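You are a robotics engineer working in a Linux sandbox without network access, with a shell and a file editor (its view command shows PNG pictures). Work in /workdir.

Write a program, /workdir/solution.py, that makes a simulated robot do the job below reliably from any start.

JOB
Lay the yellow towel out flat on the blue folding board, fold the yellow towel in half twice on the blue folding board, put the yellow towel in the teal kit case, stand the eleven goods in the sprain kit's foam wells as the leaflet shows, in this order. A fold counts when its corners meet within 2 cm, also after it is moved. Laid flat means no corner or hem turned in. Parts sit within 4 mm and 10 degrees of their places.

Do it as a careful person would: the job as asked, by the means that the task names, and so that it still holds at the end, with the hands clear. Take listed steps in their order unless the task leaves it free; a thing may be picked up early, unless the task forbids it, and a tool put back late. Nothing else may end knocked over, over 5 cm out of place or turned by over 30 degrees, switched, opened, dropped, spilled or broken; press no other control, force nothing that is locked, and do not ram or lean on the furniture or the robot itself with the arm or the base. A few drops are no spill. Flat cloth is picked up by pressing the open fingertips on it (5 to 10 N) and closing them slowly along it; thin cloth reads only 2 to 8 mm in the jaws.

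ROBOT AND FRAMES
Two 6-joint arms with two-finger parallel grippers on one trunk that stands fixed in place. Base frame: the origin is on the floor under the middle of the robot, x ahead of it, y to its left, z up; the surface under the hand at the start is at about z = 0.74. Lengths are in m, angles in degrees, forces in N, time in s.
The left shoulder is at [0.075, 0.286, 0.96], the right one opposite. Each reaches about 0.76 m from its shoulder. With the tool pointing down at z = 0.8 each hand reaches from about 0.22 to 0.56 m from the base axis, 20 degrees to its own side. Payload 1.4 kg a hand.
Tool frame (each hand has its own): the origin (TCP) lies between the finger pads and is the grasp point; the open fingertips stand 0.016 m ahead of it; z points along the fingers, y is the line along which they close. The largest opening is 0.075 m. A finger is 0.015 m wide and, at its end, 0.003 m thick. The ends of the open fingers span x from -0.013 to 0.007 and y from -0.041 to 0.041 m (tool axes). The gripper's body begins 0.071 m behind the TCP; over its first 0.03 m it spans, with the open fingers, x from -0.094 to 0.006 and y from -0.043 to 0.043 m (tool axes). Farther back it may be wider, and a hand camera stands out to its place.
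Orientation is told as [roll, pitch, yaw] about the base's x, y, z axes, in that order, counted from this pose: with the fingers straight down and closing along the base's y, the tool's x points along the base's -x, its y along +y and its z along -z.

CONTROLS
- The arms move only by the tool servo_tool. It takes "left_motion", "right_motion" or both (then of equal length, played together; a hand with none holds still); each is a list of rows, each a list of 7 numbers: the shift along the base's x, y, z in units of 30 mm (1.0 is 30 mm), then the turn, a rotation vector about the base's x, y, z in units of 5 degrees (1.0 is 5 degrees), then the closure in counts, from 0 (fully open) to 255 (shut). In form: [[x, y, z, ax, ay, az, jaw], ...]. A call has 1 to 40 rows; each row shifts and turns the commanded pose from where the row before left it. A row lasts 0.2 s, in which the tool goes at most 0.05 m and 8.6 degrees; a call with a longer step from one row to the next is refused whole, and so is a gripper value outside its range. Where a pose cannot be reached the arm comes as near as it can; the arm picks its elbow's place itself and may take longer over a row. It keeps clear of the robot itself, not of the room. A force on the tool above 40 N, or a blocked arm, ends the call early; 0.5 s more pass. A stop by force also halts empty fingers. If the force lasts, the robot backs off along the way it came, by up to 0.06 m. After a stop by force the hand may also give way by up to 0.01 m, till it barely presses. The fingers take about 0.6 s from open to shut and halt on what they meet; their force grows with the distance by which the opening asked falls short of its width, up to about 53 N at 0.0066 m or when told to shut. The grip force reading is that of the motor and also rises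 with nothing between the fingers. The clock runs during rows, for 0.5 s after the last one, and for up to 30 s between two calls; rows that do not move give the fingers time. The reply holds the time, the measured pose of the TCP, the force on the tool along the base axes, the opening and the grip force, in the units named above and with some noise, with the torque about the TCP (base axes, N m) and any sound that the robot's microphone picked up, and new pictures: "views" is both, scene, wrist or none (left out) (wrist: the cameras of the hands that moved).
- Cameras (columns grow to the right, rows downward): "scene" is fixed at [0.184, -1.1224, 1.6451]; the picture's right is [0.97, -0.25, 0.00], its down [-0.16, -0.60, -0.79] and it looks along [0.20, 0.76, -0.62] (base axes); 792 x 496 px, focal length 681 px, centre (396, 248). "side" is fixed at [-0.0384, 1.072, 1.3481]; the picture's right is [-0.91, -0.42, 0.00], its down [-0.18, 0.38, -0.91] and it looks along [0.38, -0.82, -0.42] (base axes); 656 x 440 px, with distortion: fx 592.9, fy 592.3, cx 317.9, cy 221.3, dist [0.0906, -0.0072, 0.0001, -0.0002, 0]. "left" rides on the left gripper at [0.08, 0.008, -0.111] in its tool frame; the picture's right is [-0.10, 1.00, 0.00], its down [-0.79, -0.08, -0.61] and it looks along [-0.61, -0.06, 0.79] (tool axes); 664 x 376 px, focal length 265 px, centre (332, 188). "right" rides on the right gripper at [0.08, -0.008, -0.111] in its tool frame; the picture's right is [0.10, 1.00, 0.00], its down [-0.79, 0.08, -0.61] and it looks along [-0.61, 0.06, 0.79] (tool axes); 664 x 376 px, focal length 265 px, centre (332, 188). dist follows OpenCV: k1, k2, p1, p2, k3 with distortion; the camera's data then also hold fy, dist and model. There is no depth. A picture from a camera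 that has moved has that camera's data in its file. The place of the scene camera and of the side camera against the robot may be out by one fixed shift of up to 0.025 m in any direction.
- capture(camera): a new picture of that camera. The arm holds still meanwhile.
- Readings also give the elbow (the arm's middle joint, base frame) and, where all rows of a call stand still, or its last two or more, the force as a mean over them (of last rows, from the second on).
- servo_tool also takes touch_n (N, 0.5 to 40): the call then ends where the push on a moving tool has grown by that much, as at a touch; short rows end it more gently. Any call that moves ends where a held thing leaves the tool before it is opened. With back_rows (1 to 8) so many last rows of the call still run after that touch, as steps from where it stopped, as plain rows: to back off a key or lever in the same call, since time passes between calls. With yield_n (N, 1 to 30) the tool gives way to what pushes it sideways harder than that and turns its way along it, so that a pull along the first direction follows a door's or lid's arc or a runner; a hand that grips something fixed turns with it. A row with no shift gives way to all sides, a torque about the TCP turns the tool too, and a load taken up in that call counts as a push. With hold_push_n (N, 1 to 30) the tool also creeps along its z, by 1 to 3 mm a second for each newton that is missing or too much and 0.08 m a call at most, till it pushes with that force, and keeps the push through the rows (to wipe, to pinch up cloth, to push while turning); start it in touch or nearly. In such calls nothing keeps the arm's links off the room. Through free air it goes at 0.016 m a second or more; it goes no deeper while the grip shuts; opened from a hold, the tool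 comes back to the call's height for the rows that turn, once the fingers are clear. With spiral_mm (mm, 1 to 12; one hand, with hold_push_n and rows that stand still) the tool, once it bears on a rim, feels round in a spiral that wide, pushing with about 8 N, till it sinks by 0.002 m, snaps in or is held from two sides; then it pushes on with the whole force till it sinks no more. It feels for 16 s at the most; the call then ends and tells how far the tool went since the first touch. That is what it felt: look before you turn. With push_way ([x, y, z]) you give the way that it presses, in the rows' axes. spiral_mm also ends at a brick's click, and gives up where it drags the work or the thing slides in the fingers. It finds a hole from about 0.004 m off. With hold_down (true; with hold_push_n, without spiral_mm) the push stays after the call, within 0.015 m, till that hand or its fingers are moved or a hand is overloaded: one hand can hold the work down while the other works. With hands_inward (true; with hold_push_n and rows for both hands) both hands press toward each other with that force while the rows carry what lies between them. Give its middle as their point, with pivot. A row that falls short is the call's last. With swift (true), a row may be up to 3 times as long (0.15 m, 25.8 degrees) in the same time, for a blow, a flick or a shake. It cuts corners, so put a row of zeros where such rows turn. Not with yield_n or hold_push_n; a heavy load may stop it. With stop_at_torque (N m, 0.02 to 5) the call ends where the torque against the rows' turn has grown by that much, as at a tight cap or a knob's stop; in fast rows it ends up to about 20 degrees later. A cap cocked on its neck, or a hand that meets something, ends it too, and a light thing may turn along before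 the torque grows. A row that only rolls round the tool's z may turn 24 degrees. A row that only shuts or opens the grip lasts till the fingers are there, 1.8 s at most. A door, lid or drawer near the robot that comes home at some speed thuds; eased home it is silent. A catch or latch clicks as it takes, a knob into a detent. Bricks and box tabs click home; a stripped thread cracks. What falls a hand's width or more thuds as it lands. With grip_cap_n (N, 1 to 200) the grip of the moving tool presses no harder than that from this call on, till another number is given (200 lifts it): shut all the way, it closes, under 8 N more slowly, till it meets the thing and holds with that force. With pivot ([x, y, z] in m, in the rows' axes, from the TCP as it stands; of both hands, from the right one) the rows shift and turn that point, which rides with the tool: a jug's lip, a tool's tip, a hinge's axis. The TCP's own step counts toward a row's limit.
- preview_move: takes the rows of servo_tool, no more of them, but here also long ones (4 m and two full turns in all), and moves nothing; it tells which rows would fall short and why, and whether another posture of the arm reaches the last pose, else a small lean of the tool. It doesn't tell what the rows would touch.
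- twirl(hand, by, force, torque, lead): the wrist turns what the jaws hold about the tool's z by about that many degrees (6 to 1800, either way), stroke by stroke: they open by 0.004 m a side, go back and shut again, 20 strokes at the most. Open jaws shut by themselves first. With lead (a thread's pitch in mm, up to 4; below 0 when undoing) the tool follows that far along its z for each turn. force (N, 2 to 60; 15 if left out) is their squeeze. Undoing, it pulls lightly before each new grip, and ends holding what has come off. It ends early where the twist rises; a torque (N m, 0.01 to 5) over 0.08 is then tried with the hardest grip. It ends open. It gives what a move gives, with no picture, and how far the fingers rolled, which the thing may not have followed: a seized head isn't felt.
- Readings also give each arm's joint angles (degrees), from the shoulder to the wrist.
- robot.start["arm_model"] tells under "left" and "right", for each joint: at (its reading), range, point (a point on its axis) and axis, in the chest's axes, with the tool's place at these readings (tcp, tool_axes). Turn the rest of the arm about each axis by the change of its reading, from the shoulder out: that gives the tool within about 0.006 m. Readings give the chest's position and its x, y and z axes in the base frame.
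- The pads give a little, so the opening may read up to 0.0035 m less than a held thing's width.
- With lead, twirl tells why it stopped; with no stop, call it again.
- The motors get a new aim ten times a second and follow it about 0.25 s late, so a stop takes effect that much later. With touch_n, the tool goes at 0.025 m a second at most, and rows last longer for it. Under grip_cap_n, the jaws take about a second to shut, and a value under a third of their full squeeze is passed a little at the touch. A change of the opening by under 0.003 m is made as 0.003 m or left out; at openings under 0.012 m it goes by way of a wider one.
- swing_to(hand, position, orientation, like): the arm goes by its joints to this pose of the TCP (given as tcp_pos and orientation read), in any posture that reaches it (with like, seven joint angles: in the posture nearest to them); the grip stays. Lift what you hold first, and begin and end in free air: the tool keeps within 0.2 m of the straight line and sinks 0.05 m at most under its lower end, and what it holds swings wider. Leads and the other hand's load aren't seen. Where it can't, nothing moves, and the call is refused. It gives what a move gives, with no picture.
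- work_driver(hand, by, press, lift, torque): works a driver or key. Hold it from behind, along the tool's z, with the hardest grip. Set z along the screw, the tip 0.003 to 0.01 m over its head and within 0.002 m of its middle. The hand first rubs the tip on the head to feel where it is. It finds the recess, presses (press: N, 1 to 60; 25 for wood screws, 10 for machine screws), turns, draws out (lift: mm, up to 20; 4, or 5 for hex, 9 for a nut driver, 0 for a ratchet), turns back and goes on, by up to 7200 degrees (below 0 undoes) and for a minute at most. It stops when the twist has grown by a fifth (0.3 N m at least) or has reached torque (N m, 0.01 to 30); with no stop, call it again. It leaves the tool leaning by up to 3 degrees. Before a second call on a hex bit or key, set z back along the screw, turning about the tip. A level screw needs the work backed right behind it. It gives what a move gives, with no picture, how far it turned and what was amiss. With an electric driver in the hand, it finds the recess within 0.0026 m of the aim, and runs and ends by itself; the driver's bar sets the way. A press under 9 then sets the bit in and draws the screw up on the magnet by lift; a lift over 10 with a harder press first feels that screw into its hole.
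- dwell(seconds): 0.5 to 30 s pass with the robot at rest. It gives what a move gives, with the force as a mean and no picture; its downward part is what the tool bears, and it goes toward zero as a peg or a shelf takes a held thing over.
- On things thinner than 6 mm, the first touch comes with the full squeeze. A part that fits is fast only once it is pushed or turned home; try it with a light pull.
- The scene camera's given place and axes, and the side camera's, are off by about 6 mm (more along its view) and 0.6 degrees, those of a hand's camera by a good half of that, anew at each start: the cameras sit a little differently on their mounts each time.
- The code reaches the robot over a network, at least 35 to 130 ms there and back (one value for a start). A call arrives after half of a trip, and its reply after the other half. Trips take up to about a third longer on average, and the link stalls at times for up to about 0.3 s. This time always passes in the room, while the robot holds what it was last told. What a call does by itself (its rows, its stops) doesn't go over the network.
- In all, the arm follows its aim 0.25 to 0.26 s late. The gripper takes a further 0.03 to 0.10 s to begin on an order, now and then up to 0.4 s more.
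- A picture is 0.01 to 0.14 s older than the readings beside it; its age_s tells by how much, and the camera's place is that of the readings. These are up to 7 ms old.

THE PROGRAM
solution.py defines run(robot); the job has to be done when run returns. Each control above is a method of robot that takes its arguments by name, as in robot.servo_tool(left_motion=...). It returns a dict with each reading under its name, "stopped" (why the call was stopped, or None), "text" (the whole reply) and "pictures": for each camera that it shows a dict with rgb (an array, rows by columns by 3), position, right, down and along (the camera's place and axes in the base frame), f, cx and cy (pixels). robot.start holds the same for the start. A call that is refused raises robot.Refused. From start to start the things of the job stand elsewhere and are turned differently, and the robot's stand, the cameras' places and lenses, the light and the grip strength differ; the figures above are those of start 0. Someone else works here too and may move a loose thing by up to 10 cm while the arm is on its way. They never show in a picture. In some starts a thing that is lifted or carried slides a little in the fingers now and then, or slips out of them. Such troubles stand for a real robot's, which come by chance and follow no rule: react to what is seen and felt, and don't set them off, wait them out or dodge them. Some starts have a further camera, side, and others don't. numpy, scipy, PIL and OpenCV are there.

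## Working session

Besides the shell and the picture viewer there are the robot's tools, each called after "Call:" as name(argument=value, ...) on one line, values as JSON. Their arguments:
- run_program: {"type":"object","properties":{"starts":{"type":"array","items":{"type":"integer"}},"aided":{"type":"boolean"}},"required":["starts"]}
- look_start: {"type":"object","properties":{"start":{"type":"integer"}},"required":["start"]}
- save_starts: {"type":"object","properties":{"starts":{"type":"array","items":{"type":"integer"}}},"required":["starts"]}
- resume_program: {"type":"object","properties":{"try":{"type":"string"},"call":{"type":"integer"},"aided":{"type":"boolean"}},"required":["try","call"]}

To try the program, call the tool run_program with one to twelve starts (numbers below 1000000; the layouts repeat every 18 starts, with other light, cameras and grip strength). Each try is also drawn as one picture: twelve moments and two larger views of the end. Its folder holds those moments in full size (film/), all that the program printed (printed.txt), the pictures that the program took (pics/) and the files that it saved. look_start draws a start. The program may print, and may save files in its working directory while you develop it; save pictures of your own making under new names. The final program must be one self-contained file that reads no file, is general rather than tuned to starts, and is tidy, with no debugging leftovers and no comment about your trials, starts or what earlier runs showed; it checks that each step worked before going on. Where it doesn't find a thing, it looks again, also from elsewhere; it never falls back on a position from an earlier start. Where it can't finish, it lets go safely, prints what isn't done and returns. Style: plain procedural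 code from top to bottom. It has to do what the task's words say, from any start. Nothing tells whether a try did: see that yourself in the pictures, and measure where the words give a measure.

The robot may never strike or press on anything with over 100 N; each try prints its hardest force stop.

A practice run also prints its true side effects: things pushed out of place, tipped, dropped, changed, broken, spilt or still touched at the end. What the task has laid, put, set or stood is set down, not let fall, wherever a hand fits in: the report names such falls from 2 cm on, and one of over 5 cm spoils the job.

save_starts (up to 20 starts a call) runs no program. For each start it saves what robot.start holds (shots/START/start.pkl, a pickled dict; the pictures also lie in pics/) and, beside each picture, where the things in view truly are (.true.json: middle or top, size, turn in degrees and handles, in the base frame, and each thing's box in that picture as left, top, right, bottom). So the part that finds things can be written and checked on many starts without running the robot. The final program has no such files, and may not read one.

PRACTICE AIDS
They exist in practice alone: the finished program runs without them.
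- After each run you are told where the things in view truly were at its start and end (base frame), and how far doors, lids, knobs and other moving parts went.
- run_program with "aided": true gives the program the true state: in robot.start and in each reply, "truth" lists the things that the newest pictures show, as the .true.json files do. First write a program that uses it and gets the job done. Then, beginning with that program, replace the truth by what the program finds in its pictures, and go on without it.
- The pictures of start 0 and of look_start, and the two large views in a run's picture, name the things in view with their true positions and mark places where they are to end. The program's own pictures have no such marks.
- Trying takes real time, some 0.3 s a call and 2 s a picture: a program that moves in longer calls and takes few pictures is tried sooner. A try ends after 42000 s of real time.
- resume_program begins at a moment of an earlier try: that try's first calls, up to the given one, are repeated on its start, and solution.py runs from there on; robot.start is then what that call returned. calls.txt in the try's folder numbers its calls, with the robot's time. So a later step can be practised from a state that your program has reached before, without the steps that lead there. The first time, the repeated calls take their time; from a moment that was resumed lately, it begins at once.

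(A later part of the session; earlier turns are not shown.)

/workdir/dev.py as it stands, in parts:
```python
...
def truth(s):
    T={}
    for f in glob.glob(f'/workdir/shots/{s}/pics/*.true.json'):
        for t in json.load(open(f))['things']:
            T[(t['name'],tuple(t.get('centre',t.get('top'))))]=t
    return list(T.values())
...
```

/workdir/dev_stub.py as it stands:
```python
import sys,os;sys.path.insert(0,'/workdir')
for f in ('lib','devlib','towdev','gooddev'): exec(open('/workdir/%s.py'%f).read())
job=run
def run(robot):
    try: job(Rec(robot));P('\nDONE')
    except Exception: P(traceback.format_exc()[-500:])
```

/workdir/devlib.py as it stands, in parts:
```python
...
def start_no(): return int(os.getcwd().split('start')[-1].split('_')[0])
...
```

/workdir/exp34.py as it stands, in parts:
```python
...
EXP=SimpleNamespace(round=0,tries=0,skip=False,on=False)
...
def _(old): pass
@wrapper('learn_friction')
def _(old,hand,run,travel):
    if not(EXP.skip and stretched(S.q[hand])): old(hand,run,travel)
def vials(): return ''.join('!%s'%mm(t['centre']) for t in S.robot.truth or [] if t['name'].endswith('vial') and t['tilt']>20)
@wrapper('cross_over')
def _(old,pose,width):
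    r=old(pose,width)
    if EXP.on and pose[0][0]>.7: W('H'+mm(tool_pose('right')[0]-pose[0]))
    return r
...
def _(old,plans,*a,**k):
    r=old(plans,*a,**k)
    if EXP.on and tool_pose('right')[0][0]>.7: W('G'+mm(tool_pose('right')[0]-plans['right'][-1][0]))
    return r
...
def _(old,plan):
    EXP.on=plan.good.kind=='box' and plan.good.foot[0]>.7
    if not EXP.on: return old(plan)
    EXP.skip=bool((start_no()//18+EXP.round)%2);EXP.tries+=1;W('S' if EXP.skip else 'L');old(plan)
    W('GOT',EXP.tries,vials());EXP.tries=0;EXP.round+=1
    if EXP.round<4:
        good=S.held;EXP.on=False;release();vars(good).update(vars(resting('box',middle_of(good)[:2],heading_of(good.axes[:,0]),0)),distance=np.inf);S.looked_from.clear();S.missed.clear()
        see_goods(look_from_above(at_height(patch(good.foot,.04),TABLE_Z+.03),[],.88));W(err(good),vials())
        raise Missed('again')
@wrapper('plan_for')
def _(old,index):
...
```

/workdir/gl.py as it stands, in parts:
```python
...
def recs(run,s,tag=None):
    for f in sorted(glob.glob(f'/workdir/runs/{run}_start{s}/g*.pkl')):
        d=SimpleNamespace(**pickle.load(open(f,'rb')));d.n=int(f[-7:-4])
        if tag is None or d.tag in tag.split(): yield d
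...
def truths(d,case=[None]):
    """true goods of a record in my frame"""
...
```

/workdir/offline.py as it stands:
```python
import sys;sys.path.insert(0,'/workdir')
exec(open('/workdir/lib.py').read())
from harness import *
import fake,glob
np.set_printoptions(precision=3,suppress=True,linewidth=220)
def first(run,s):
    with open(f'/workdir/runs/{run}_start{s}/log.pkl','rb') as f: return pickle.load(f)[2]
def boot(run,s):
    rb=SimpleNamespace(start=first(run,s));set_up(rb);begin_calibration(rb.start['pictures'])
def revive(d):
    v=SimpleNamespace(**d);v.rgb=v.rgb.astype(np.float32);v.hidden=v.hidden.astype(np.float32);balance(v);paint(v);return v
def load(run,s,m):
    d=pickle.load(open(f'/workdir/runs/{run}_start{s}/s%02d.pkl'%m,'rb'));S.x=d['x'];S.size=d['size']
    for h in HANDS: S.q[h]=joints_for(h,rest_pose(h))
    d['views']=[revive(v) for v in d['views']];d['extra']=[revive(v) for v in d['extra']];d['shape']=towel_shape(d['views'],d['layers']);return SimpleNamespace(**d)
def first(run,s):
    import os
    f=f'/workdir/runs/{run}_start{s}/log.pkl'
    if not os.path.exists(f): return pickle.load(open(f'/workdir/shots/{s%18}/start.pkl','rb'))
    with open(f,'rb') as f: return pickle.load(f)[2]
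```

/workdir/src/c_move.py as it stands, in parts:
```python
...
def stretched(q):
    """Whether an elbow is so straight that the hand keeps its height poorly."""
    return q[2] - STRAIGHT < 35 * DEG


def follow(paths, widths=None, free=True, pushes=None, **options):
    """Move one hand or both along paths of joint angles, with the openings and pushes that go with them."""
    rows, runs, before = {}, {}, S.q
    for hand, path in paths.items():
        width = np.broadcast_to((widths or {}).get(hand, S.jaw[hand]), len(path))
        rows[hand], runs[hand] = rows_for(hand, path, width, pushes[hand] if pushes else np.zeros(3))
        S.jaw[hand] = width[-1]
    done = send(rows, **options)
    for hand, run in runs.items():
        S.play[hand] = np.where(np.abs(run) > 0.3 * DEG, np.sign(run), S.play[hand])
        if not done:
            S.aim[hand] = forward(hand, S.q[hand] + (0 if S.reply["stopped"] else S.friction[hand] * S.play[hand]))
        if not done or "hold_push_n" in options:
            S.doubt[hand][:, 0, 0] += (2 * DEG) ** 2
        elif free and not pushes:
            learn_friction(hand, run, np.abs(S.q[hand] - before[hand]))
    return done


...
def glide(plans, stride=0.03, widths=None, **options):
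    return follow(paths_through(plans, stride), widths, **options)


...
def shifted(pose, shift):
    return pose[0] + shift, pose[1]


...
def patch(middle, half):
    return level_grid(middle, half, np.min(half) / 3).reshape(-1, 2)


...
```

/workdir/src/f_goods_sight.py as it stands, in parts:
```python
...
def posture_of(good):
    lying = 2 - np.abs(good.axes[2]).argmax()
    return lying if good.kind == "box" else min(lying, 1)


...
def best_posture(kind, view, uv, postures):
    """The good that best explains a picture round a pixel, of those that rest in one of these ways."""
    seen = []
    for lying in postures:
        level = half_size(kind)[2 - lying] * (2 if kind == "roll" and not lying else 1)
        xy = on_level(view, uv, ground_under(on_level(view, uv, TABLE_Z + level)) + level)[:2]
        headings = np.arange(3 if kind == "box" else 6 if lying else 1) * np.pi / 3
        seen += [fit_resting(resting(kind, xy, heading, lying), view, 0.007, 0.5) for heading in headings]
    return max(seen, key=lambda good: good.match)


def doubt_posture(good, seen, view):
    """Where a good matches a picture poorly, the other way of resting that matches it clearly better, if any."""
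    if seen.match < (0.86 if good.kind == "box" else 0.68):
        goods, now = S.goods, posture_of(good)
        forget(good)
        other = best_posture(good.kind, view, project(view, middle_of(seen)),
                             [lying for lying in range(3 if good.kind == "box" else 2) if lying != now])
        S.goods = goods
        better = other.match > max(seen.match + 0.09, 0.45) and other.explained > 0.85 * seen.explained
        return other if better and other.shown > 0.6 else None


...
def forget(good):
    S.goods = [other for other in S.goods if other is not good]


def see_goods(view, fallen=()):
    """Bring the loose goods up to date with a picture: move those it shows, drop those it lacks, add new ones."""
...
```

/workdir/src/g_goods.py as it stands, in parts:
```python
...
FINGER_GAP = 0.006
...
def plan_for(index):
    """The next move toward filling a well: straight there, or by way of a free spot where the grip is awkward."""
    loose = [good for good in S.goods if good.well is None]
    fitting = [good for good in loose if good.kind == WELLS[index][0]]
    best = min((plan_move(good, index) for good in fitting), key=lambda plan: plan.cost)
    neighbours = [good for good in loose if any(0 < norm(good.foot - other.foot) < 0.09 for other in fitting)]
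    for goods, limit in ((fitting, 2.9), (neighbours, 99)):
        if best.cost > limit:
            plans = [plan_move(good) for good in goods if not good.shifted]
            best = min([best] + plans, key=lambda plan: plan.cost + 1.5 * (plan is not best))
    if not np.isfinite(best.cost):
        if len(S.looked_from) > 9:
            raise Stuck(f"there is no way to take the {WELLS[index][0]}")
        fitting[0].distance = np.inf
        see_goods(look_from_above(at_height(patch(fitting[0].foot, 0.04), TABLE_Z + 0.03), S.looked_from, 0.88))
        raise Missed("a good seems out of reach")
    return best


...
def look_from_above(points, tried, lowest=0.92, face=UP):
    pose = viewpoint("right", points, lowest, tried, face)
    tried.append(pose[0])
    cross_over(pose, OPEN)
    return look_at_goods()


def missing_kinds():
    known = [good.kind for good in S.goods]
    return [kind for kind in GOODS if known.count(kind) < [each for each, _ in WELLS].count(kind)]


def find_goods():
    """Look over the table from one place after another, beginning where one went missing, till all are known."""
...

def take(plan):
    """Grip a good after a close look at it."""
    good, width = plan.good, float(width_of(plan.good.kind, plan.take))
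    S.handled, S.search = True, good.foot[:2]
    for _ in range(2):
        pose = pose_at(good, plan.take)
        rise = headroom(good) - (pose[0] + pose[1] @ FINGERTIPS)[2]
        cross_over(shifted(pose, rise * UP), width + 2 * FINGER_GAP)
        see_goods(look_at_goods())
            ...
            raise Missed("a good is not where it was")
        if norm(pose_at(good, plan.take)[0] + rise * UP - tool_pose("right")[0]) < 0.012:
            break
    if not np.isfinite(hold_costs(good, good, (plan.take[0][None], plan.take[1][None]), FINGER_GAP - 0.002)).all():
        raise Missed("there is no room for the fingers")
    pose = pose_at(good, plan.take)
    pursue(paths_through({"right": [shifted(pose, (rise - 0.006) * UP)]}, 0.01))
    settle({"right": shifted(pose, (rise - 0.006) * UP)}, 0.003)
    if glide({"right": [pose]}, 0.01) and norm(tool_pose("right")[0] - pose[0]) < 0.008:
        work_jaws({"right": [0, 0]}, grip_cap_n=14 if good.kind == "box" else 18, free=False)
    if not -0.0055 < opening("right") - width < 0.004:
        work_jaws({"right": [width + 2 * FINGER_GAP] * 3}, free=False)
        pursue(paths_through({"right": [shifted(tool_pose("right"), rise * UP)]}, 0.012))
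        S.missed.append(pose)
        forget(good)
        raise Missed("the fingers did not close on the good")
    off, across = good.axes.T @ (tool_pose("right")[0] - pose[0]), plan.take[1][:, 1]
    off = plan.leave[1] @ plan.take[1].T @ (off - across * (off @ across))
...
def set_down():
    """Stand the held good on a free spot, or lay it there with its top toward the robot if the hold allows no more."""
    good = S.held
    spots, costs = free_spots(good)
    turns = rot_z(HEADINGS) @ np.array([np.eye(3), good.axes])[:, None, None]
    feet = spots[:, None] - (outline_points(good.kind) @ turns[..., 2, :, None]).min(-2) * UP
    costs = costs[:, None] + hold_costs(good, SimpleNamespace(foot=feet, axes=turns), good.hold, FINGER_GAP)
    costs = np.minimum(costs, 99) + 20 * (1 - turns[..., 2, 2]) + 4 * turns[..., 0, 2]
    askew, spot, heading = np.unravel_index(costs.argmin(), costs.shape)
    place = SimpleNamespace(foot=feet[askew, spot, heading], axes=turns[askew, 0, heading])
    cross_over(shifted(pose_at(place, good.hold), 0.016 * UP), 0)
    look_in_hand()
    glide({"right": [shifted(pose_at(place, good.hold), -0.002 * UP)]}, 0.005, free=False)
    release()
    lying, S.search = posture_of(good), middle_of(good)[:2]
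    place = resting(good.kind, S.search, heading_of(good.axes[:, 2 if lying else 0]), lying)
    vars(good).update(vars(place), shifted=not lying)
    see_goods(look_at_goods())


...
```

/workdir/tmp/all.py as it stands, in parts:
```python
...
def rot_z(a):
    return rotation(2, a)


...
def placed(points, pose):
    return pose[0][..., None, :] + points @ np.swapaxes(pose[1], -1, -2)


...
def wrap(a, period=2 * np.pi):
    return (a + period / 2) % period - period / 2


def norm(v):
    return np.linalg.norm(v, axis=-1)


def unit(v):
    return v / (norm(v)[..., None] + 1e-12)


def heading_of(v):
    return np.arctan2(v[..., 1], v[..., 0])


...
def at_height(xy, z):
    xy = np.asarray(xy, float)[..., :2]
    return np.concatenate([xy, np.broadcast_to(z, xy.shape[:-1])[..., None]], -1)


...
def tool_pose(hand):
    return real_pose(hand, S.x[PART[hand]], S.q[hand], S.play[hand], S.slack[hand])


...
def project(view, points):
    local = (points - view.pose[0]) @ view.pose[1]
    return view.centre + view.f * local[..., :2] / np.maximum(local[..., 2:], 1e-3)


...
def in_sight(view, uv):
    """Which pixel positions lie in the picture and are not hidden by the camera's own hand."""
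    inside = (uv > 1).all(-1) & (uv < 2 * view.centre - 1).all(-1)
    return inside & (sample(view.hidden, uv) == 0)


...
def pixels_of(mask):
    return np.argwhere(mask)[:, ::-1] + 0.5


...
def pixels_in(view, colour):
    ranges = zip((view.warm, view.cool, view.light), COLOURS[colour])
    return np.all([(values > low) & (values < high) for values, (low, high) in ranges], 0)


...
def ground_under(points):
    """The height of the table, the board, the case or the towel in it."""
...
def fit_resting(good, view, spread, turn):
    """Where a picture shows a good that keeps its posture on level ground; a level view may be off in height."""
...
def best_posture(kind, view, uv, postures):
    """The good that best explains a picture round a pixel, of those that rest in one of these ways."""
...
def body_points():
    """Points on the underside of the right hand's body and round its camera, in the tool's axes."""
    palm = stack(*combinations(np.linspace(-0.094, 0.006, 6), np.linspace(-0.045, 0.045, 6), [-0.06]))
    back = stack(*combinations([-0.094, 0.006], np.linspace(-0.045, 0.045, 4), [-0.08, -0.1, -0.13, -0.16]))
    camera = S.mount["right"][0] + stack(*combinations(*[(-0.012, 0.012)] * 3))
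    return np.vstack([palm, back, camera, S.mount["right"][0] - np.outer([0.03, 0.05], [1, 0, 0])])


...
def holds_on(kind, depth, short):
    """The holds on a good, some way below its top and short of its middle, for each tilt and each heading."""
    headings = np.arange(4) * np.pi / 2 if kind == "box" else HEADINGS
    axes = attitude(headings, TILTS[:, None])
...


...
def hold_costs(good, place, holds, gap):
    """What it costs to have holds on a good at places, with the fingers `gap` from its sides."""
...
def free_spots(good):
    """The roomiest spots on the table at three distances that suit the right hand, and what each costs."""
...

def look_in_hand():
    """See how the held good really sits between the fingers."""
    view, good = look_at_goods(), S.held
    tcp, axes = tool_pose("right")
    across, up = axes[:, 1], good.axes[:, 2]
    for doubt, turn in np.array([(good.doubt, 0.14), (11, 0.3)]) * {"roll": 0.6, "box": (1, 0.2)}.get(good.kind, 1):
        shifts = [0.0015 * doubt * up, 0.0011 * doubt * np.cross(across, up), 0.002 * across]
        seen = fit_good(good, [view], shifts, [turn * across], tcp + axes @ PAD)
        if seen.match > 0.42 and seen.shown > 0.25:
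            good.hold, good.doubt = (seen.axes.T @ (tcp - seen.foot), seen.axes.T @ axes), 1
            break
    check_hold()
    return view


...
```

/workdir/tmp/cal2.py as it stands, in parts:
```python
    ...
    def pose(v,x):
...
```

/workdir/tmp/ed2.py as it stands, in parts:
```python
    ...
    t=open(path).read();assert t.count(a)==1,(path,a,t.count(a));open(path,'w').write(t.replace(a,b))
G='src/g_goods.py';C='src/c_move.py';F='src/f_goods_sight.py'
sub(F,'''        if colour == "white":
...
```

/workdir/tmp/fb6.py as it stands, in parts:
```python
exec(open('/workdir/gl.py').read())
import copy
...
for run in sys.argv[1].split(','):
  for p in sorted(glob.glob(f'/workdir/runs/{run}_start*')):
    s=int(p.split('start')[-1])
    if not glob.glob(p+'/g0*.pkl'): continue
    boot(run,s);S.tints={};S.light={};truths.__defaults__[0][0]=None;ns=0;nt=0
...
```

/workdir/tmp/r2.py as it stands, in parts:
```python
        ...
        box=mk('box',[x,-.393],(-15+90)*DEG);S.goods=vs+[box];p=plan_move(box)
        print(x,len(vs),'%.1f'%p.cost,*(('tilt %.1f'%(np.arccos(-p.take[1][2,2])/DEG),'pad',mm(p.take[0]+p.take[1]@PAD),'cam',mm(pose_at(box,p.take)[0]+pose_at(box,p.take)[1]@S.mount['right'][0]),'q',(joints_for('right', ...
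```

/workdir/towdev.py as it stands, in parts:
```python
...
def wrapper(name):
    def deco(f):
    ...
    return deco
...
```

```bash
cd /workdir; cat > tmp/fc1.py <<'EOF'
exec(open('/workdir/gl.py').read())
mm=lambda v:str((np.asarray(v)*1000).round().astype(int).tolist()).replace(', ',',')
OUT=[]
for run in sys.argv[1].split(','):
  for p in sorted(glob.glob(f'/workdir/runs/{run}_start*')):
    s=int(p.split('start')[-1])
    if not glob.glob(p+'/g0*.pkl'): continue
    boot(run,s);S.tints={};S.light={};truths.__defaults__[0][0]=None;cnt={}
    for d in recs(run,s):
        if d.n<4: S.x=d.x;revive(d.view)
        T=[g for g in truths(d) if g.kind=='box' and 'plaster' in g.t['name']]
        if not T or d.target is not None or 'hidden' not in d.view: continue
        T=T[0];S.x=d.x
        if ground_under(T.centre)>TABLE_Z+.007 or 5<T.tilt<85: continue
        v=SimpleNamespace(**d.view);dist=norm(T.centre-v.pose[0]);uv=project(v,T.centre);key=(T.tilt>45,dist>.22)
        if dist>.6 or not in_sight(v,uv) or not (20<uv[0]<644 and 20<uv[1]) or cnt.get(key,0)>=(9 if T.tilt>45 else 3 if run=='034' else 1): continue
        cnt[key]=cnt.get(key,0)+1;v=revive(d.view);S.goods=[g for g in d.goods if g.kind!='box']
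        own=pixels_in(v,'red')&(v.hidden==0);px=pixels_of(own);px=px[norm(px-uv)<.04*v.f/dist]
        if len(px)<12: continue
        a,b=best_posture('box',v,px.mean(0),[0]),best_posture('box',v,px.mean(0),[1,2])
        OUT.append((run,s,d.n,T.tilt,dist,unit(v.pose[0]-T.centre)[2],a.match,b.match,b.explained/max(a.explained,1),a.shown,b.shown))
pickle.dump(OUT,open('/workdir/tmp/fc1_%s.pkl'%sys.argv[2],'wb'))
EOF
(timeout 570 python3 tmp/fc1.py 023,026,029 a > tmp/fc1a.txt 2>&1 &) ; timeout 570 python3 tmp/fc1.py 034,033,028 b; while pgrep -f fc1.py >/dev/null; do sleep 3; done; cat tmp/fc1a.txt; python3 - <<'EOF'
import pickle,glob
R=sum([pickle.load(open(f,'rb')) for f in glob.glob('/workdir/tmp/fc1_*.pkl')],[]);print(len(R))
for r in sorted(R,key=lambda r:(r[3]>45,r[7]-r[6])):
    if r[3]>45 or r[7]-r[6]>.02: print('%s %d g%d tilt %d d%.2f steep%.2f  stand %.2f lie %.2f expl %.2f shown %.2f %.2f'%r)
EOF
```

```text
170
034 661 g29 tilt 0 d0.14 steep0.13  stand 0.93 lie 0.95 expl 0.42 shown 0.89 1.00
029 83 g31 tilt 0 d0.18 steep0.63  stand 0.92 lie 0.94 expl 0.80 shown 1.00 1.00
023 28 g47 tilt 0 d0.18 steep0.69  stand 0.90 lie 0.92 expl 0.92 shown 1.00 1.00
033 445 g31 tilt 0 d0.15 steep0.14  stand 0.92 lie 0.94 expl 0.45 shown 1.00 1.00
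033 481 g31 tilt 0 d0.15 steep0.18  stand 0.91 lie 0.93 expl 0.51 shown 1.00 1.00
034 535 g30 tilt 0 d0.14 steep0.15  stand 0.92 lie 0.94 expl 0.44 shown 0.88 1.00
023 18 g1 tilt 0 d0.39 steep0.81  stand 0.74 lie 0.76 expl 0.97 shown 1.00 1.00
034 625 g31 tilt 0 d0.15 steep0.22  stand 0.92 lie 0.94 expl 0.90 shown 1.00 1.00
023 27 g27 tilt 0 d0.17 steep0.51  stand 0.90 lie 0.93 expl 0.88 shown 1.00 1.00
033 427 g29 tilt 0 d0.14 steep0.16  stand 0.92 lie 0.94 expl 0.36 shown 0.82 1.00
026 12 g2 tilt 0 d0.43 steep0.79  stand 0.80 lie 0.82 expl 1.00 shown 1.00 1.00
023 24 g4 tilt 0 d0.17 steep0.34  stand 0.92 lie 0.95 expl 0.65 shown 0.70 0.98
023 19 g45 tilt 0 d0.18 steep0.68  stand 0.89 lie 0.92 expl 0.93 shown 1.00 1.00
026 19 g32 tilt 0 d0.17 steep0.68  stand 0.89 lie 0.91 expl 0.92 shown 1.00 1.00
028 73 g29 tilt 0 d0.17 steep0.65  stand 0.89 lie 0.92 expl 0.91 shown 1.00 1.00
028 68 g34 tilt 0 d0.18 steep0.73  stand 0.90 lie 0.93 expl 0.93 shown 1.00 1.00
029 84 g2 tilt 0 d0.43 steep0.79  stand 0.81 lie 0.83 expl 1.00 shown 1.00 1.00
028 65 g27 tilt 0 d0.18 steep0.74  stand 0.90 lie 0.92 expl 0.94 shown 1.00 1.00
026 24 g7 tilt 0 d0.17 steep0.42  stand 0.92 lie 0.95 expl 0.60 shown 0.69 0.91
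034 625 g8 tilt 0 d0.45 steep0.24  stand 0.89 lie 0.92 expl 0.44 shown 1.00 1.00
034 607 g28 tilt 0 d0.15 steep0.11  stand 0.91 lie 0.93 expl 0.33 shown 1.00 1.00
034 643 g29 tilt 0 d0.14 steep0.20  stand 0.91 lie 0.94 expl 0.43 shown 0.72 0.89
034 589 g7 tilt 0 d0.46 steep0.24  stand 0.88 lie 0.91 expl 0.73 shown 1.00 1.00
034 535 g32 tilt 0 d0.15 steep0.18  stand 0.92 lie 0.95 expl 0.43 shown 1.00 1.00
034 625 g29 tilt 0 d0.13 steep0.20  stand 0.91 lie 0.94 expl 0.80 shown 0.68 1.00
028 72 g15 tilt 0 d0.22 steep0.70  stand 0.88 lie 0.91 expl 0.90 shown 1.00 1.00
034 571 g35 tilt 0 d0.16 steep0.19  stand 0.92 lie 0.95 expl 0.53 shown 0.96 0.99
023 21 g41 tilt 0 d0.18 steep0.77  stand 0.90 lie 0.93 expl 0.96 shown 1.00 1.00
026 14 g32 tilt 0 d0.17 steep0.76  stand 0.90 lie 0.93 expl 0.94 shown 1.00 1.00
029 78 g7 tilt 0 d0.19 steep0.42  stand 0.92 lie 0.95 expl 0.57 shown 0.78 0.95
029 86 g43 tilt 0 d0.18 steep0.74  stand 0.90 lie 0.93 expl 0.94 shown 1.00 1.00
029 85 g42 tilt 0 d0.15 steep0.07  stand 0.91 lie 0.94 expl 0.22 shown 1.00 1.00
028 75 g39 tilt 0 d0.18 steep0.74  stand 0.90 lie 0.93 expl 0.95 shown 1.00 1.00
034 643 g30 tilt 0 d0.14 steep0.19  stand 0.92 lie 0.95 expl 0.41 shown 0.80 0.96
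033 463 g29 tilt 0 d0.15 steep0.17  stand 0.92 lie 0.95 expl 0.47 shown 1.00 1.00
034 661 g7 tilt 0 d0.45 steep0.23  stand 0.88 lie 0.92 expl 0.47 shown 1.00 1.00
029 80 g44 tilt 0 d0.18 steep0.73  stand 0.89 lie 0.92 expl 0.97 shown 1.00 1.00
023 23 g41 tilt 0 d0.18 steep0.75  stand 0.89 lie 0.92 expl 0.95 shown 1.00 1.00
029 81 g41 tilt 0 d0.15 steep0.44  stand 0.89 lie 0.92 expl 0.88 shown 0.85 0.86
034 553 g31 tilt 0 d0.13 steep0.25  stand 0.91 lie 0.94 expl 0.58 shown 0.65 1.00
029 81 g1 tilt 0 d0.43 steep0.74  stand 0.83 lie 0.86 expl 1.01 shown 1.00 1.00
033 481 g3 tilt 0 d0.47 steep0.66  stand 0.88 lie 0.92 expl 0.94 shown 0.91 0.98
028 69 g14 tilt 0 d0.20 steep0.72  stand 0.89 lie 0.92 expl 0.90 shown 0.96 0.97
033 517 g31 tilt 0 d0.15 steep0.18  stand 0.90 lie 0.94 expl 0.80 shown 1.00 1.00
034 607 g8 tilt 0 d0.45 steep0.24  stand 0.89 lie 0.93 expl 0.58 shown 1.00 1.00
034 589 g27 tilt 0 d0.16 steep0.08  stand 0.90 lie 0.95 expl 0.56 shown 1.00 1.00
023 18 g20 tilt 0 d0.22 steep0.68  stand 0.88 lie 0.92 expl 0.90 shown 1.00 1.00
033 463 g1 tilt 0 d0.59 steep0.52  stand 0.80 lie 0.85 expl 0.87 shown 0.60 0.72
023 21 g1 tilt 0 d0.40 steep0.77  stand 0.75 lie 0.80 expl 0.95 shown 0.86 0.85
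029 77 g41 tilt 0 d0.18 steep0.71  stand 0.89 lie 0.93 expl 0.88 shown 1.00 1.00
026 23 g29 tilt 0 d0.18 steep0.75  stand 0.88 lie 0.93 expl 0.96 shown 1.00 1.00
023 27 g1 tilt 0 d0.43 steep0.73  stand 0.82 lie 0.87 expl 1.01 shown 0.93 0.93
034 625 g28 tilt 0 d0.13 steep0.23  stand 0.89 lie 0.95 expl 0.50 shown 0.56 0.91
034 553 g1 tilt 0 d0.60 steep0.52  stand 0.77 lie 0.82 expl 0.89 shown 0.55 0.67
023 33 g2 tilt 0 d0.51 steep0.67  stand 0.70 lie 0.75 expl 1.01 shown 1.00 1.00
033 103 g28 tilt 0 d0.16 steep0.04  stand 0.90 lie 0.95 expl 0.10 shown 1.00 1.00
026 15 g14 tilt 0 d0.20 steep0.71  stand 0.86 lie 0.91 expl 0.94 shown 0.80 0.71
026 17 g24 tilt 0 d0.14 steep0.71  stand 0.87 lie 0.93 expl 0.95 shown 0.82 0.93
033 517 g3 tilt 0 d0.46 steep0.57  stand 0.86 lie 0.91 expl 0.78 shown 1.00 1.00
034 607 g3 tilt 0 d0.46 steep0.57  stand 0.86 lie 0.92 expl 0.79 shown 1.00 1.00
026 31 g1 tilt 0 d0.50 steep0.63  stand 0.86 lie 0.92 expl 0.88 shown 1.00 1.00
034 571 g7 tilt 0 d0.50 steep0.62  stand 0.86 lie 0.93 expl 0.87 shown 1.00 1.00
033 409 g2 tilt 0 d0.60 steep0.49  stand 0.84 lie 0.90 expl 0.74 shown 1.00 1.00
026 27 g3 tilt 0 d0.42 steep0.63  stand 0.82 lie 0.89 expl 0.99 shown 1.00 1.00
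028 66 g27 tilt 0 d0.17 steep0.61  stand 0.82 lie 0.89 expl 1.00 shown 0.42 0.53
033 427 g1 tilt 0 d0.50 steep0.63  stand 0.85 lie 0.92 expl 0.88 shown 1.00 1.00
029 87 g14 tilt 0 d0.20 steep0.71  stand 0.85 lie 0.92 expl 0.94 shown 0.90 0.82
034 661 g2 tilt 0 d0.51 steep0.55  stand 0.86 lie 0.94 expl 0.77 shown 1.00 1.00
029 88 g1 tilt 0 d0.47 steep0.66  stand 0.78 lie 0.85 expl 0.92 shown 1.00 1.00
028 70 g1 tilt 0 d0.47 steep0.66  stand 0.79 lie 0.86 expl 0.92 shown 1.00 1.00
023 26 g39 tilt 0 d0.19 steep0.62  stand 0.85 lie 0.92 expl 0.87 shown 0.99 0.99
033 445 g3 tilt 0 d0.57 steep0.56  stand 0.84 lie 0.92 expl 0.76 shown 1.00 1.00
033 499 g5 tilt 0 d0.47 steep0.55  stand 0.85 lie 0.92 expl 0.76 shown 1.00 1.00
034 643 g8 tilt 0 d0.45 steep0.24  stand 0.88 lie 0.95 expl 0.64 shown 1.00 1.00
029 84 g19 tilt 0 d0.17 steep0.59  stand 0.82 lie 0.90 expl 0.97 shown 0.43 0.68
023 33 g14 tilt 0 d0.20 steep0.71  stand 0.83 lie 0.91 expl 0.96 shown 0.71 0.68
033 499 g32 tilt 0 d0.14 steep0.26  stand 0.85 lie 0.93 expl 0.82 shown 0.37 1.00
028 70 g18 tilt 0 d0.21 steep0.57  stand 0.83 lie 0.91 expl 0.86 shown 1.00 1.00
029 85 g2 tilt 0 d0.60 steep0.49  stand 0.82 lie 0.90 expl 0.75 shown 1.00 1.00
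033 103 g3 tilt 0 d0.58 steep0.56  stand 0.85 lie 0.94 expl 0.77 shown 1.00 1.00
028 74 g25 tilt 0 d0.21 steep0.60  stand 0.82 lie 0.91 expl 0.87 shown 1.00 1.00
023 31 g2 tilt 0 d0.58 steep0.57  stand 0.82 lie 0.91 expl 0.85 shown 1.00 1.00
034 625 g3 tilt 0 d0.54 steep0.64  stand 0.81 lie 0.90 expl 0.91 shown 1.00 1.00
026 16 g1 tilt 0 d0.47 steep0.66  stand 0.71 lie 0.80 expl 0.94 shown 1.00 1.00
034 553 g3 tilt 0 d0.55 steep0.64  stand 0.79 lie 0.90 expl 0.92 shown 1.00 1.00
034 643 g3 tilt 0 d0.52 steep0.57  stand 0.79 lie 0.89 expl 0.84 shown 1.00 1.00
034 535 g2 tilt 0 d0.56 steep0.54  stand 0.79 lie 0.89 expl 0.83 shown 1.00 1.00
023 30 g27 tilt 0 d0.18 steep0.62  stand 0.79 lie 0.90 expl 1.03 shown 0.42 0.63
029 82 g1 tilt 0 d0.54 steep0.58  stand 0.78 lie 0.90 expl 0.87 shown 1.00 1.00
029 88 g15 tilt 0 d0.21 steep0.59  stand 0.79 lie 0.91 expl 0.88 shown 1.00 1.00
034 643 g28 tilt 0 d0.15 steep0.14  stand 0.82 lie 0.94 expl 0.49 shown 0.99 1.00
026 16 g16 tilt 0 d0.20 steep0.58  stand 0.79 lie 0.91 expl 0.87 shown 1.00 1.00
026 12 g19 tilt 0 d0.17 steep0.62  stand 0.75 lie 0.87 expl 1.03 shown 0.32 0.48
034 571 g33 tilt 0 d0.14 steep0.10  stand 0.38 lie 0.66 expl 1.09 shown 0.07 0.45
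034 589 g28 tilt 0 d0.15 steep-0.02  stand -0.02 lie 0.69 expl 5592.35 shown 0.00 1.00
033 481 g48 tilt 90 d0.34 steep0.92  stand 0.88 lie 0.81 expl 1.18 shown 1.00 0.99
033 481 g47 tilt 90 d0.23 steep0.87  stand 0.90 lie 0.86 expl 1.14 shown 0.91 0.98
023 24 g51 tilt 90 d0.34 steep0.99  stand 0.67 lie 0.75 expl 1.32 shown 1.00 1.00
023 24 g54 tilt 90 d0.33 steep0.97  stand 0.59 lie 0.68 expl 1.27 shown 1.00 0.95
023 24 g56 tilt 90 d0.33 steep0.97  stand 0.61 lie 0.71 expl 1.34 shown 1.00 1.00
023 24 g58 tilt 90 d0.33 steep0.97  stand 0.55 lie 0.66 expl 1.36 shown 1.00 0.98
023 24 g61 tilt 90 d0.19 steep0.95  stand 0.72 lie 0.84 expl 1.20 shown 0.99 0.96
023 24 g49 tilt 90 d0.17 steep0.65  stand 0.66 lie 0.88 expl 1.18 shown 1.00 1.00
023 24 g50 tilt 90 d0.15 steep0.47  stand 0.60 lie 0.90 expl 1.06 shown 0.39 0.87
023 24 g57 tilt 90 d0.18 steep0.80  stand 0.58 lie 0.92 expl 1.50 shown 1.00 0.99
023 24 g53 tilt 90 d0.19 steep0.79  stand 0.58 lie 0.92 expl 1.45 shown 1.00 1.00
023 24 g52 tilt 90 d0.18 steep0.82  stand 0.57 lie 0.92 expl 1.55 shown 1.00 1.00
023 24 g55 tilt 90 d0.18 steep0.82  stand 0.56 lie 0.92 expl 1.56 shown 1.00 1.00
023 24 g60 tilt 90 d0.19 steep0.80  stand 0.54 lie 0.91 expl 1.46 shown 0.93 0.83
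023 24 g59 tilt 90 d0.18 steep0.83  stand 0.55 lie 0.91 expl 1.48 shown 0.99 0.91
033 481 g49 tilt 90 d0.15 steep0.34  stand 0.17 lie 0.90 expl 3.15 shown 0.95 1.00
033 481 g50 tilt 90 d0.17 steep0.33  stand 0.15 lie 0.91 expl 3.55 shown 0.93 0.99
```

```bash
cd /workdir && cat > tmp/fc2.py <<'EOF'
exec(open('/workdir/gl.py').read())
mm=lambda v:str((np.asarray(v)*1000).round().astype(int).tolist()).replace(', ',',')
for s in (535,553,571,589,607,625,643,661):
    boot('034',s);R=list(recs('034',s));[truths(d) for d in R[:25]];out=[]
    D=[d for d in R if d.tag=='take' and d.tool[0][0]>.7]
    for d in D[:1]+D[-1:]:
        S.x=d.x;S.goods=d.goods;S.missed=[];S.held=None;S.play['right']=np.array([1,1,1,-1,-1,1.]);S.slack['right']=np.array(d.view['slack'][:6])
        box=[g for g in S.goods if g.kind=='box'][0];T=[g for g in truths(d) if g.kind=='box'][0];row=[]
        for yaw in (0,-6):
          for depth,short in ((.45,0),(.3,.009)):
            holds=holds_on('box',max(depth*GRIP_DEPTH['box'],.002),short);last=None
            for dx in np.arange(-10,30)*.001:
                box.foot=T.foot+[dx,0,0];box.axes=rot_z(yaw*DEG)@T.axes;t=hold_costs(box,box,holds,FINGER_GAP)
                if np.isfinite(t).any(): last='%d@%d'%(round(dx*1000),TILTS[t.min(1).argmin()]/DEG)
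            row.append(last)
        out.append((mm(T.foot[:2]),round(heading_of(T.axes[:,0])/DEG),row))
    print(s,out,'shift',mm(S.x[PART['right']][SHIFT]))
EOF
python3 tmp/fc2.py
```

```text
Traceback (most recent call last):
  File "/workdir/tmp/fc2.py", line 7, in <module>
    S.x=d.x;S.goods=d.goods;S.missed=[];S.held=None;S.play['right']=np.array([1,1,1,-1,-1,1.]);S.slack['right']=np.array(d.view['slack'][:6])
                                                                                                                         ~~~~~~^^^^^^^^^
KeyError: 'slack'
```

```bash
cd /workdir && sed -i "s/;S.slack\['right'\]=np.array(d.view\['slack'\]\[:6\])//" tmp/fc2.py && python3 tmp/fc2.py; cat > tmp/fc3.py <<'EOF'
exec(open('/workdir/gl.py').read())
mm=lambda v:str((np.asarray(v)*1000).round().astype(int).tolist()).replace(', ',',')
for s in (535,607,625):
    boot('034',s);R=list(recs('034',s));[truths(d) for d in R[:25]];out=[]
    for d in R:
        if d.tag=='take' and d.tool[0][0]>.7:
            S.x=d.x;S.goods=d.goods;box=[g for g in S.goods if g.kind=='box'][0];T=[g for g in truths(d) if g.kind=='box'][0];v=revive(d.view);f=fit_resting(box,v,.0065,.15)
            out.append('%s%d'%(mm(f.foot[:2]-T.foot[:2]),wrap(heading_of(f.axes[:,0])-heading_of(T.axes[:,0]),np.pi)/DEG))
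    print(s,' '.join(out))
EOF
python3 tmp/fc3.py
```

```text
535 [('[772,-395]', 75, ['7@67', '15@67', '-2@67', '1@67']), ('[776,-389]', 74, ['3@67', '11@67', None, None])] shift [-17,2,1]
553 [('[772,-394]', 75, ['8@67', '16@67', '-3@65', '0@67']), ('[772,-394]', 75, ['8@67', '16@67', '-3@65', '0@67'])] shift [-15,1,1]
571 [('[772,-394]', 75, ['7@67', '15@67', '-6@65', '-3@67']), ('[774,-396]', 76, ['5@67', '13@67', '2@67', '5@67'])] shift [-16,1,4]
589 [('[771,-395]', 75, ['6@67', '14@67', '-3@67', '0@67']), ('[771,-395]', 75, ['6@67', '14@67', '-3@67', '0@67'])] shift [-18,3,3]
607 [('[771,-392]', 75, ['7@67', '15@67', '-10@65', None]), ('[774,-390]', 75, ['4@67', '12@67', None, None])] shift [-17,1,3]
625 [('[773,-393]', 75, ['6@67', '14@67', '-9@65', '-10@62']), ('[774,-398]', 69, ['1@67', '9@67', None, None])] shift [-17,0,3]
643 [('[773,-392]', 75, ['6@67', '14@67', '-6@65', '-7@65']), ('[773,-392]', 75, ['6@67', '14@67', '-6@65', '-7@65'])] shift [-17,0,3]
661 [('[771,-394]', 75, ['7@67', '15@67', '-7@65', '-8@65']), ('[772,-392]', 76, ['6@67', '14@67', '-6@65', '-7@65'])] shift [-18,1,2]
535 [1,-1]2 [1,-1]-4 [2,-2]-1 [0,0]-1 [-1,-1]-4 [-1,0]0
607 [5,0]2 [6,-4]4 [13,-4]3 [3,-3]3 [-2,0]-4 [1,0]0 [0,-3]1 [5,-1]-5 [2,0]0 [0,-3]0 [0,0]-3 [1,0]-7 [-1,0]-2 [-2,0]-9 [-2,1]1 [1,-1]-6
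625 [-1,0]-2 [1,0]-3 [4,0]2 [2,0]-3 [6,0]2 [4,-4]4 [3,-4]-4 [0,0]0 [7,-1]-6 [0,-1]-6 [12,-1]-8 [0,0]-1 [4,0]-1 [-1,1]1 [1,-3]-1 [2,0]-7 [-1,0]-2 [3,0]-4 [0,0]-3 [12,-6]-5 [1,0]-3 [2,0]0
```

```bash
cd /workdir; cat > tmp/fc4.py <<'EOF'
exec(open('/workdir/gl.py').read())
mm=lambda v:str((np.asarray(v)*1000).round().astype(int).tolist()).replace(', ',',')
for run,s in [('033',s) for s in (103,409,427,445,463,481,499,517)]+[('034',535),('034',607)]:
    boot(run,s);R=list(recs(run,s));D=[d for d in R if d.tag=='look_in_hand' and d.target.kind=='box']
    if not D: continue
    d=D[0];S.x=d.x;S.goods=d.goods;good=d.target;S.held=good;S.play['right']=np.array([1,1,1,-1,-1,1.]);spots,c=free_spots(good)
    turns=rot_z(HEADINGS);out=[]
    for up in (0,.004,.008):
        costs=hold_costs(good,SimpleNamespace(foot=spots[:,None]+up*UP+0*turns[...,0],axes=turns),good.hold,FINGER_GAP)
        out.append((np.isfinite(costs).sum(1).tolist(),round(costs.min(),1)))
    print(run,s,'hold',mm(good.hold[0]),'tilt %.1f'%(np.arccos(-good.hold[1][2,2])/DEG),'lowest',mm(placed(body_points(),good.hold)[:,2].min()),mm(spots[:,:2]),out)
EOF
python3 tmp/fc4.py
```

```text
033 103 hold [0,8,55] tilt 65.0 lowest 12 [[360,-350],[390,-350],[480,-350]] [([15, 17, 20], np.float64(0.1)), ([18, 19, 22], np.float64(0.0)), ([18, 19, 22], np.float64(0.0))]
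033 409 hold [0,10,51] tilt 67.5 lowest 4 [[360,-380],[420,-380],[480,-350]] [([11, 17, 17], np.float64(1.0)), ([15, 21, 17], np.float64(0.4)), ([16, 21, 19], np.float64(0.1))]
033 427 hold [0,8,45] tilt 62.5 lowest 10 [[360,-350],[390,-350],[480,-350]] [([17, 18, 18], np.float64(0.3)), ([17, 18, 21], np.float64(0.0)), ([19, 20, 23], np.float64(0.0))]
033 445 hold [0,8,57] tilt 65.0 lowest 15 [[360,-380],[420,-380],[480,-350]] [([21, 22, 22], np.float64(0.0)), ([21, 22, 22], np.float64(0.0)), ([21, 22, 22], np.float64(0.0))]
033 463 hold [0,11,51] tilt 65.0 lowest 9 [[360,-350],[390,-350],[480,-350]] [([13, 16, 17], np.float64(0.4)), ([14, 17, 20], np.float64(0.1)), ([18, 19, 22], np.float64(0.0))]
033 481 hold [0,10,46] tilt 67.5 lowest -2 [[360,-380],[420,-380],[480,-350]] [([0, 0, 0], np.float64(inf)), ([0, 0, 0], np.float64(inf)), ([12, 19, 17], np.float64(0.8))]
033 499 hold [0,7,55] tilt 67.5 lowest 7 [[360,-350],[390,-350],[480,-350]] [([11, 17, 17], np.float64(0.6)), ([14, 19, 18], np.float64(0.1)), ([15, 19, 18], np.float64(0.0))]
033 517 hold [0,9,51] tilt 65.0 lowest 8 [[360,-380],[420,-380],[480,-350]] [([15, 16, 17], np.float64(0.4)), ([21, 22, 20], np.float64(0.1)), ([21, 22, 22], np.float64(0.0))]
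034 535 hold [0,10,50] tilt 67.5 lowest 1 [[360,-350],[390,-350],[480,-350]] [([0, 0, 0], np.float64(inf)), ([11, 16, 17], np.float64(0.8)), ([12, 17, 17], np.float64(0.3))]
034 607 hold [0,8,53] tilt 67.5 lowest 6 [[360,-350],[390,-350],[480,-350]] [([11, 16, 17], np.float64(0.7)), ([12, 17, 17], np.float64(0.2)), ([13, 19, 18], np.float64(0.0))]
```

```bash
cd /workdir && cat > tmp/ed3.py <<'EOF'
def sub(path,a,b):
    t=open(path).read();assert t.count(a)==1,(path,a,t.count(a));open(path,'w').write(t.replace(a,b))
G='src/g_goods.py';C='src/c_move.py';F='src/f_goods_sight.py'
sub(C,'''        elif free and not pushes:
''','''        elif free and not pushes and not stretched(S.q[hand]):
''')
sub(F,'''    return max(seen, key=lambda good: good.match)
''','''    return max(seen, key=lambda good: good.explained if kind == "box" else good.match)
''')
sub(F,'''    """Where a good matches a picture poorly, the other way of resting that matches it clearly better, if any."""
    if seen.match < (0.86 if good.kind == "box" else 0.68):
''','''    """For the box, or a good that matches a picture poorly, another way of resting that is clearly better, if any."""
    if good.kind == "box" or seen.match < 0.68:
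''')
sub(F,'''        better = other.match > max(seen.match + 0.09, 0.45) and other.explained > 0.85 * seen.explained
        return other if better and other.shown > 0.6 else None
''','''        match, lead = (0.6, 1.1 if posture_of(other) else 1) if good.kind == "box" else (seen.match + 0.09, 0.85)
        better = other.match > max(match, 0.45) and other.explained > lead * seen.explained
        return other if better and other.shown > 0.6 else None
''')
sub(G,'''    """The next move toward filling a well: straight there, or by way of a free spot where the grip is awkward."""
''','''    """The next move toward filling a well: straight there, by way of a free spot, or of a neighbour out of the way.

    A far good is taken with the hand nearly level, which needs room well behind it.
    """
''')
sub(G,'''    neighbours = [good for good in loose if any(0 < norm(good.foot - other.foot) < 0.09 for other in fitting)]
    for goods, limit in ((fitting, 2.9), (neighbours, 99)):
''','''    far = all(norm((good.foot - S.base["right"])[:2]) > 0.67 for good in fitting)
    neighbours = [good for good in loose
                  if any(0 < norm(good.foot - other.foot) < (0.18 if far else 0.09) for other in fitting)]
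    for goods, limit in ((fitting, 2.9), (neighbours, 2.9 if far else 99)):
''')
sub(G,'''        fitting[0].distance = np.inf
        see_goods(look_from_above(at_height(patch(fitting[0].foot, 0.04), TABLE_Z + 0.03), S.looked_from, 0.88))
''','''        S.search = fitting[0].foot[:2]
        view = look_from_above(at_height(patch(S.search, 0.04), TABLE_Z + 0.03), S.looked_from, 0.88)
        forget(fitting[0])
        see_goods(view, missing_kinds())
''')
sub(G,'''def take(plan):''','''def sink_to(pose):
    """Lower the right hand to a pose, aiming a stretched arm beyond it by what it lacks; tells whether it is there."""
    aim = pose
    for _ in range(3):
        done = glide({"right": [aim]}, 0.01)
        off = tool_pose("right")[0] - pose[0]
        if not done or abs(off[2]) < 0.005 or not stretched(S.q["right"]):
            break
        aim = shifted(aim, -np.clip(off[2], -0.01, 0.01) * UP)
    return done and norm(off) < 0.008


def take(plan):''')
sub(G,'''    if glide({"right": [pose]}, 0.01) and norm(tool_pose("right")[0] - pose[0]) < 0.008:
''','''    if sink_to(pose):
''')
sub(G,'''    costs = costs[:, None] + hold_costs(good, SimpleNamespace(foot=feet, axes=turns), good.hold, FINGER_GAP)
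''','''    usual, lenient = (hold_costs(good, SimpleNamespace(foot=feet + lift * UP, axes=turns), good.hold, FINGER_GAP)
                      for lift in (0, 0.012))
    costs = costs[:, None] + np.minimum(usual, lenient + 4)
''')
EOF
python3 tmp/ed3.py && awk 'length>121' src/*.py | head; python3 - <<'EOF'
t=open('/workdir/exp34.py').read()
a=t.index("@wrapper('learn_friction')");b=t.index("def vials")
t=t[:a]+t[b:]
t=t.replace("EXP.skip=bool((start_no()//18+EXP.round)%2);EXP.tries+=1;W('S' if EXP.skip else 'L');old(plan)","EXP.tries+=1;old(plan)")
t=t.replace("if EXP.round<4:","if EXP.round<3:")
t=t.replace("""see_goods(look_from_above(at_height(patch(good.foot,.04),TABLE_Z+.03),[],.88));W(err(good),vials())""","""forget(good);S.search=good.foot[:2];find_goods();W(vials())""")
open('/workdir/exp35.py','w').write(t)
EOF
sed "s/'gooddev')/'gooddev','exp35')/" dev_stub.py > solution.py; timeout 500 python3 tmp/dryg.py 13 2>&1 | tail -12 | cut -c1-250
```

```text
PICKS = {"heap": ((0, 0), 0.028, 0.037, 0), "bundle": ((0, -0.4), 0.012, 0.037, 1), "folded": ((0.3, 0.3), 0.04, 0.03, 0)}
0ban t-32 c1.0 g5 #11 see [3,2,0]0/0 w42 |11NOFIT ? |10 ? in =>  ok  ? t40 r0 
1ban t-29 c0.9 g9 #26 see [3,2,0]0/0 w42 |11 ? |11 ? in =>  ok  ? t64 r0 
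2jar t-22 c0.5 g13 #41 see [3,2,0]0/0 w39 |11 ? |11 ? in =>  ok  ? t88 r0 
3can t-27 c0.7 g17 #56 see [3,2,0]0/0 w35 |11 ? |11 ? in =>  ok  ? t111 r0 
4rol t-25 c0.7 g21 #71 see [3,2,0]0/0 w42 |11 ? |11 ? in =>  ok  ? t132 r0 
5rol t-19 c0.6 g25 #86 see [3,2,0]0/0 w42 |11 ? |11 ? in =>  ok +1 ? t160 r0 
6box* t-59 c2.6 g30 #103 H[-1,0,0] G[0,0,0] see [3,2,0]0/0 w40 GOT 1   MISSED(again) 
6box* t-57 c2.0 g32 #115 H[-1,1,0] G[0,0,0] see [-6,3,0]0/0 w40 GOT 1   MISSED(again) 
6box* t-57 c1.6 g35 #129 H[0,0,0] G[0,0,0] see [-16,4,0]0/0 w40 GOT 1  |11 ? 
6box t-22 c0.6 g38 #143 NEW38 roll [420,-246] [3,24,0]0/0 m0.80 NEW38 roll [501,-445] [-14,20,0]0/0 m0.80 see ? w22 |11 ? |11 ? in =>  ok  ? t278 r0  
DONE
 11.284750938415527
```

```bash
cd /workdir && sed -i 's/(neighbours, 2.9 if far else 99)/(neighbours, 0 if far else 99)/' src/g_goods.py && grep -n -B4 -A2 '^PICKS' src/e_towel.py; python3 - <<'EOF'
import dev,numpy as np
for s in range(18):
    G=[(round(float(np.hypot(t['centre'][0]-.075,t['centre'][1]+.286)),3),t['name'].split()[-1]) for t in dev.truth(s) if t['name'].split()[-1] in('bandage','jar','can','roll','box','vial')]
    print(s,sorted(G)[-2:],end=' | ')
EOF
timeout 500 python3 tmp/dryg.py 13 2>&1 | tail -8 | cut -c1-200
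```

```text
4-
5-BESIDE, PINCHED, TOWEL_TIME = 0.017, 0.031, 2600
6-
7-# How to pick the towel up as it lies: toward which end, how far within it, how widely, and at an edge or from above.
8:PICKS = {"heap": ((0, 0), 0.028, 0.037, 0), "bundle": ((0, -0.4), 0.012, 0.037, 1), "folded": ((0.3, 0.3), 0.04, 0.03, 0)}
9-
10-
0 [(0.568, 'jar'), (0.586, 'roll')] | 1 [(0.567, 'vial'), (0.632, 'vial')] | 2 [(0.536, 'box'), (0.563, 'jar')] | 3 [(0.442, 'vial'), (0.481, 'vial')] | 4 [(0.573, 'vial'), (0.588, 'vial')] | 5 [(0.508, 'vial'), (0.557, 'vial')] | 6 [(0.529, 'box'), (0.543, 'bandage')] | 7 [(0.505, 'box'), (0.563, 'vial')] | 8 [(0.456, 'vial'), (0.494, 'can')] | 9 [(0.652, 'box'), (0.653, 'vial')] | 10 [(0.522, 'vial'), (0.663, 'bandage')] | 11 [(0.486, 'vial'), (0.489, 'bandage')] | 12 [(0.516, 'can'), (0.566, 'vial')] | 13 [(0.566, 'vial'), (0.706, 'box')] | 14 [(0.481, 'vial'), (0.545, 'can')] | 15 [(0.52, 'roll'), (0.598, 'can')] | 16 [(0.558, 'vial'), (0.572, 'can')] | 17 [(0.584, 'vial'), (0.599, 'roll')] | 5rol t-19 c0.6 g25 #86 see [3,2,0]0/0 w42 |11 ? |11 ? in =>  ok +1 ? t160 r0 
6via* t-32 c0.4 g30 #103 see [3,2,0]0/0 w16 |11 ? 
6box* t-59 c3.3 g33 #115 H[-1,0,0] G[0,0,0] see [3,2,0]0/0 w40 GOT 1   MISSED(again) 
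6box* t-59 c2.7 g36 #129 H[-1,1,0] G[0,0,0] see [-6,3,0]0/0 w40 GOT 1  NEW37 bandage [339,-272] [6,27,0]0/0 m0.80 NEW37 jar [294,-335] [2,28,0]0/0 m0.80 NEW37 roll [420,-245] [3,25,0]0/0 m0.80 NEW37 r
6box* t-57 c2.4 g38 #141 H[-1,-1,0] G[0,0,0] see [-16,4,0]0/0 w40 GOT 1  |11 ? 
6box t-22 c0.6 g41 #155 see ? w22 |11NOFIT ? |11 ? in =>  ok  ? t300 r0  
DONE
 13.297767877578735
```

```bash
cd /workdir && python3 - <<'EOF'
t=open('/workdir/exp35.py').read()
t=t[:t.index("@wrapper('plan_for')")]
t=t.replace("plan.good.kind=='box' and plan.good.foot[0]>.7","plan.good.kind=='box' and plan.good.foot[0]>.74").replace("if EXP.on and pose[0][0]>.7:","if stretched(S.q['right']):").replace("if EXP.on and tool_pose('right')[0][0]>.7:","if 'right' in plans and stretched(S.q['right']):")
open('/workdir/exp35.py','w').write(t)
p='/workdir/src/e_towel.py';t=open(p).read()
a='''PICKS = {"heap": ((0, 0), 0.028, 0.037, 0), "bundle": ((0, -0.4), 0.012, 0.037, 1), "folded": ((0.3, 0.3), 0.04, 0.03, 0)}'''
assert a in t
open(p,'w').write(t.replace(a,'''PICKS = {
    "heap": ((0, 0), 0.028, 0.037, 0),
    "bundle": ((0, -0.4), 0.012, 0.037, 1),
    "folded": ((0.3, 0.3), 0.04, 0.03, 0),
}'''))
EOF
cat exp35.py; timeout 500 python3 tmp/dryg.py 13 10 2>&1 | grep -c -e DONE; python3 -c "print([s%18 for s in (679,697,715,733,751,769,787,675,693,676,694,667)])"
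```

```text
# goods only, layout 13: repeated grips on the far box, with and without learning at full stretch
EXP=SimpleNamespace(round=0,tries=0,skip=False,on=False)
DEVG.limit=60*60
@wrapper('pack_towel')
def _(old): pass
def vials(): return ''.join('!%s'%mm(t['centre']) for t in S.robot.truth or [] if t['name'].endswith('vial') and t['tilt']>20)
@wrapper('cross_over')
def _(old,pose,width):
    r=old(pose,width)
    if stretched(S.q['right']): W('H'+mm(tool_pose('right')[0]-pose[0]))
    return r
@wrapper('glide')
def _(old,plans,*a,**k):
    r=old(plans,*a,**k)
    if 'right' in plans and stretched(S.q['right']): W('G'+mm(tool_pose('right')[0]-plans['right'][-1][0]))
    return r
@wrapper('take')
def _(old,plan):
    EXP.on=plan.good.kind=='box' and plan.good.foot[0]>.74
    if not EXP.on: return old(plan)
    EXP.tries+=1;old(plan)
    W('GOT',EXP.tries,vials());EXP.tries=0;EXP.round+=1
    if EXP.round<3:
        good=S.held;EXP.on=False;release();vars(good).update(vars(resting('box',middle_of(good)[:2],heading_of(good.axes[:,0]),0)),distance=np.inf);S.looked_from.clear();S.missed.clear()
        forget(good);S.search=good.foot[:2];find_goods();W(vials())
        raise Missed('again')
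2
[13, 13, 13, 13, 13, 13, 13, 9, 9, 10, 10, 1]
```

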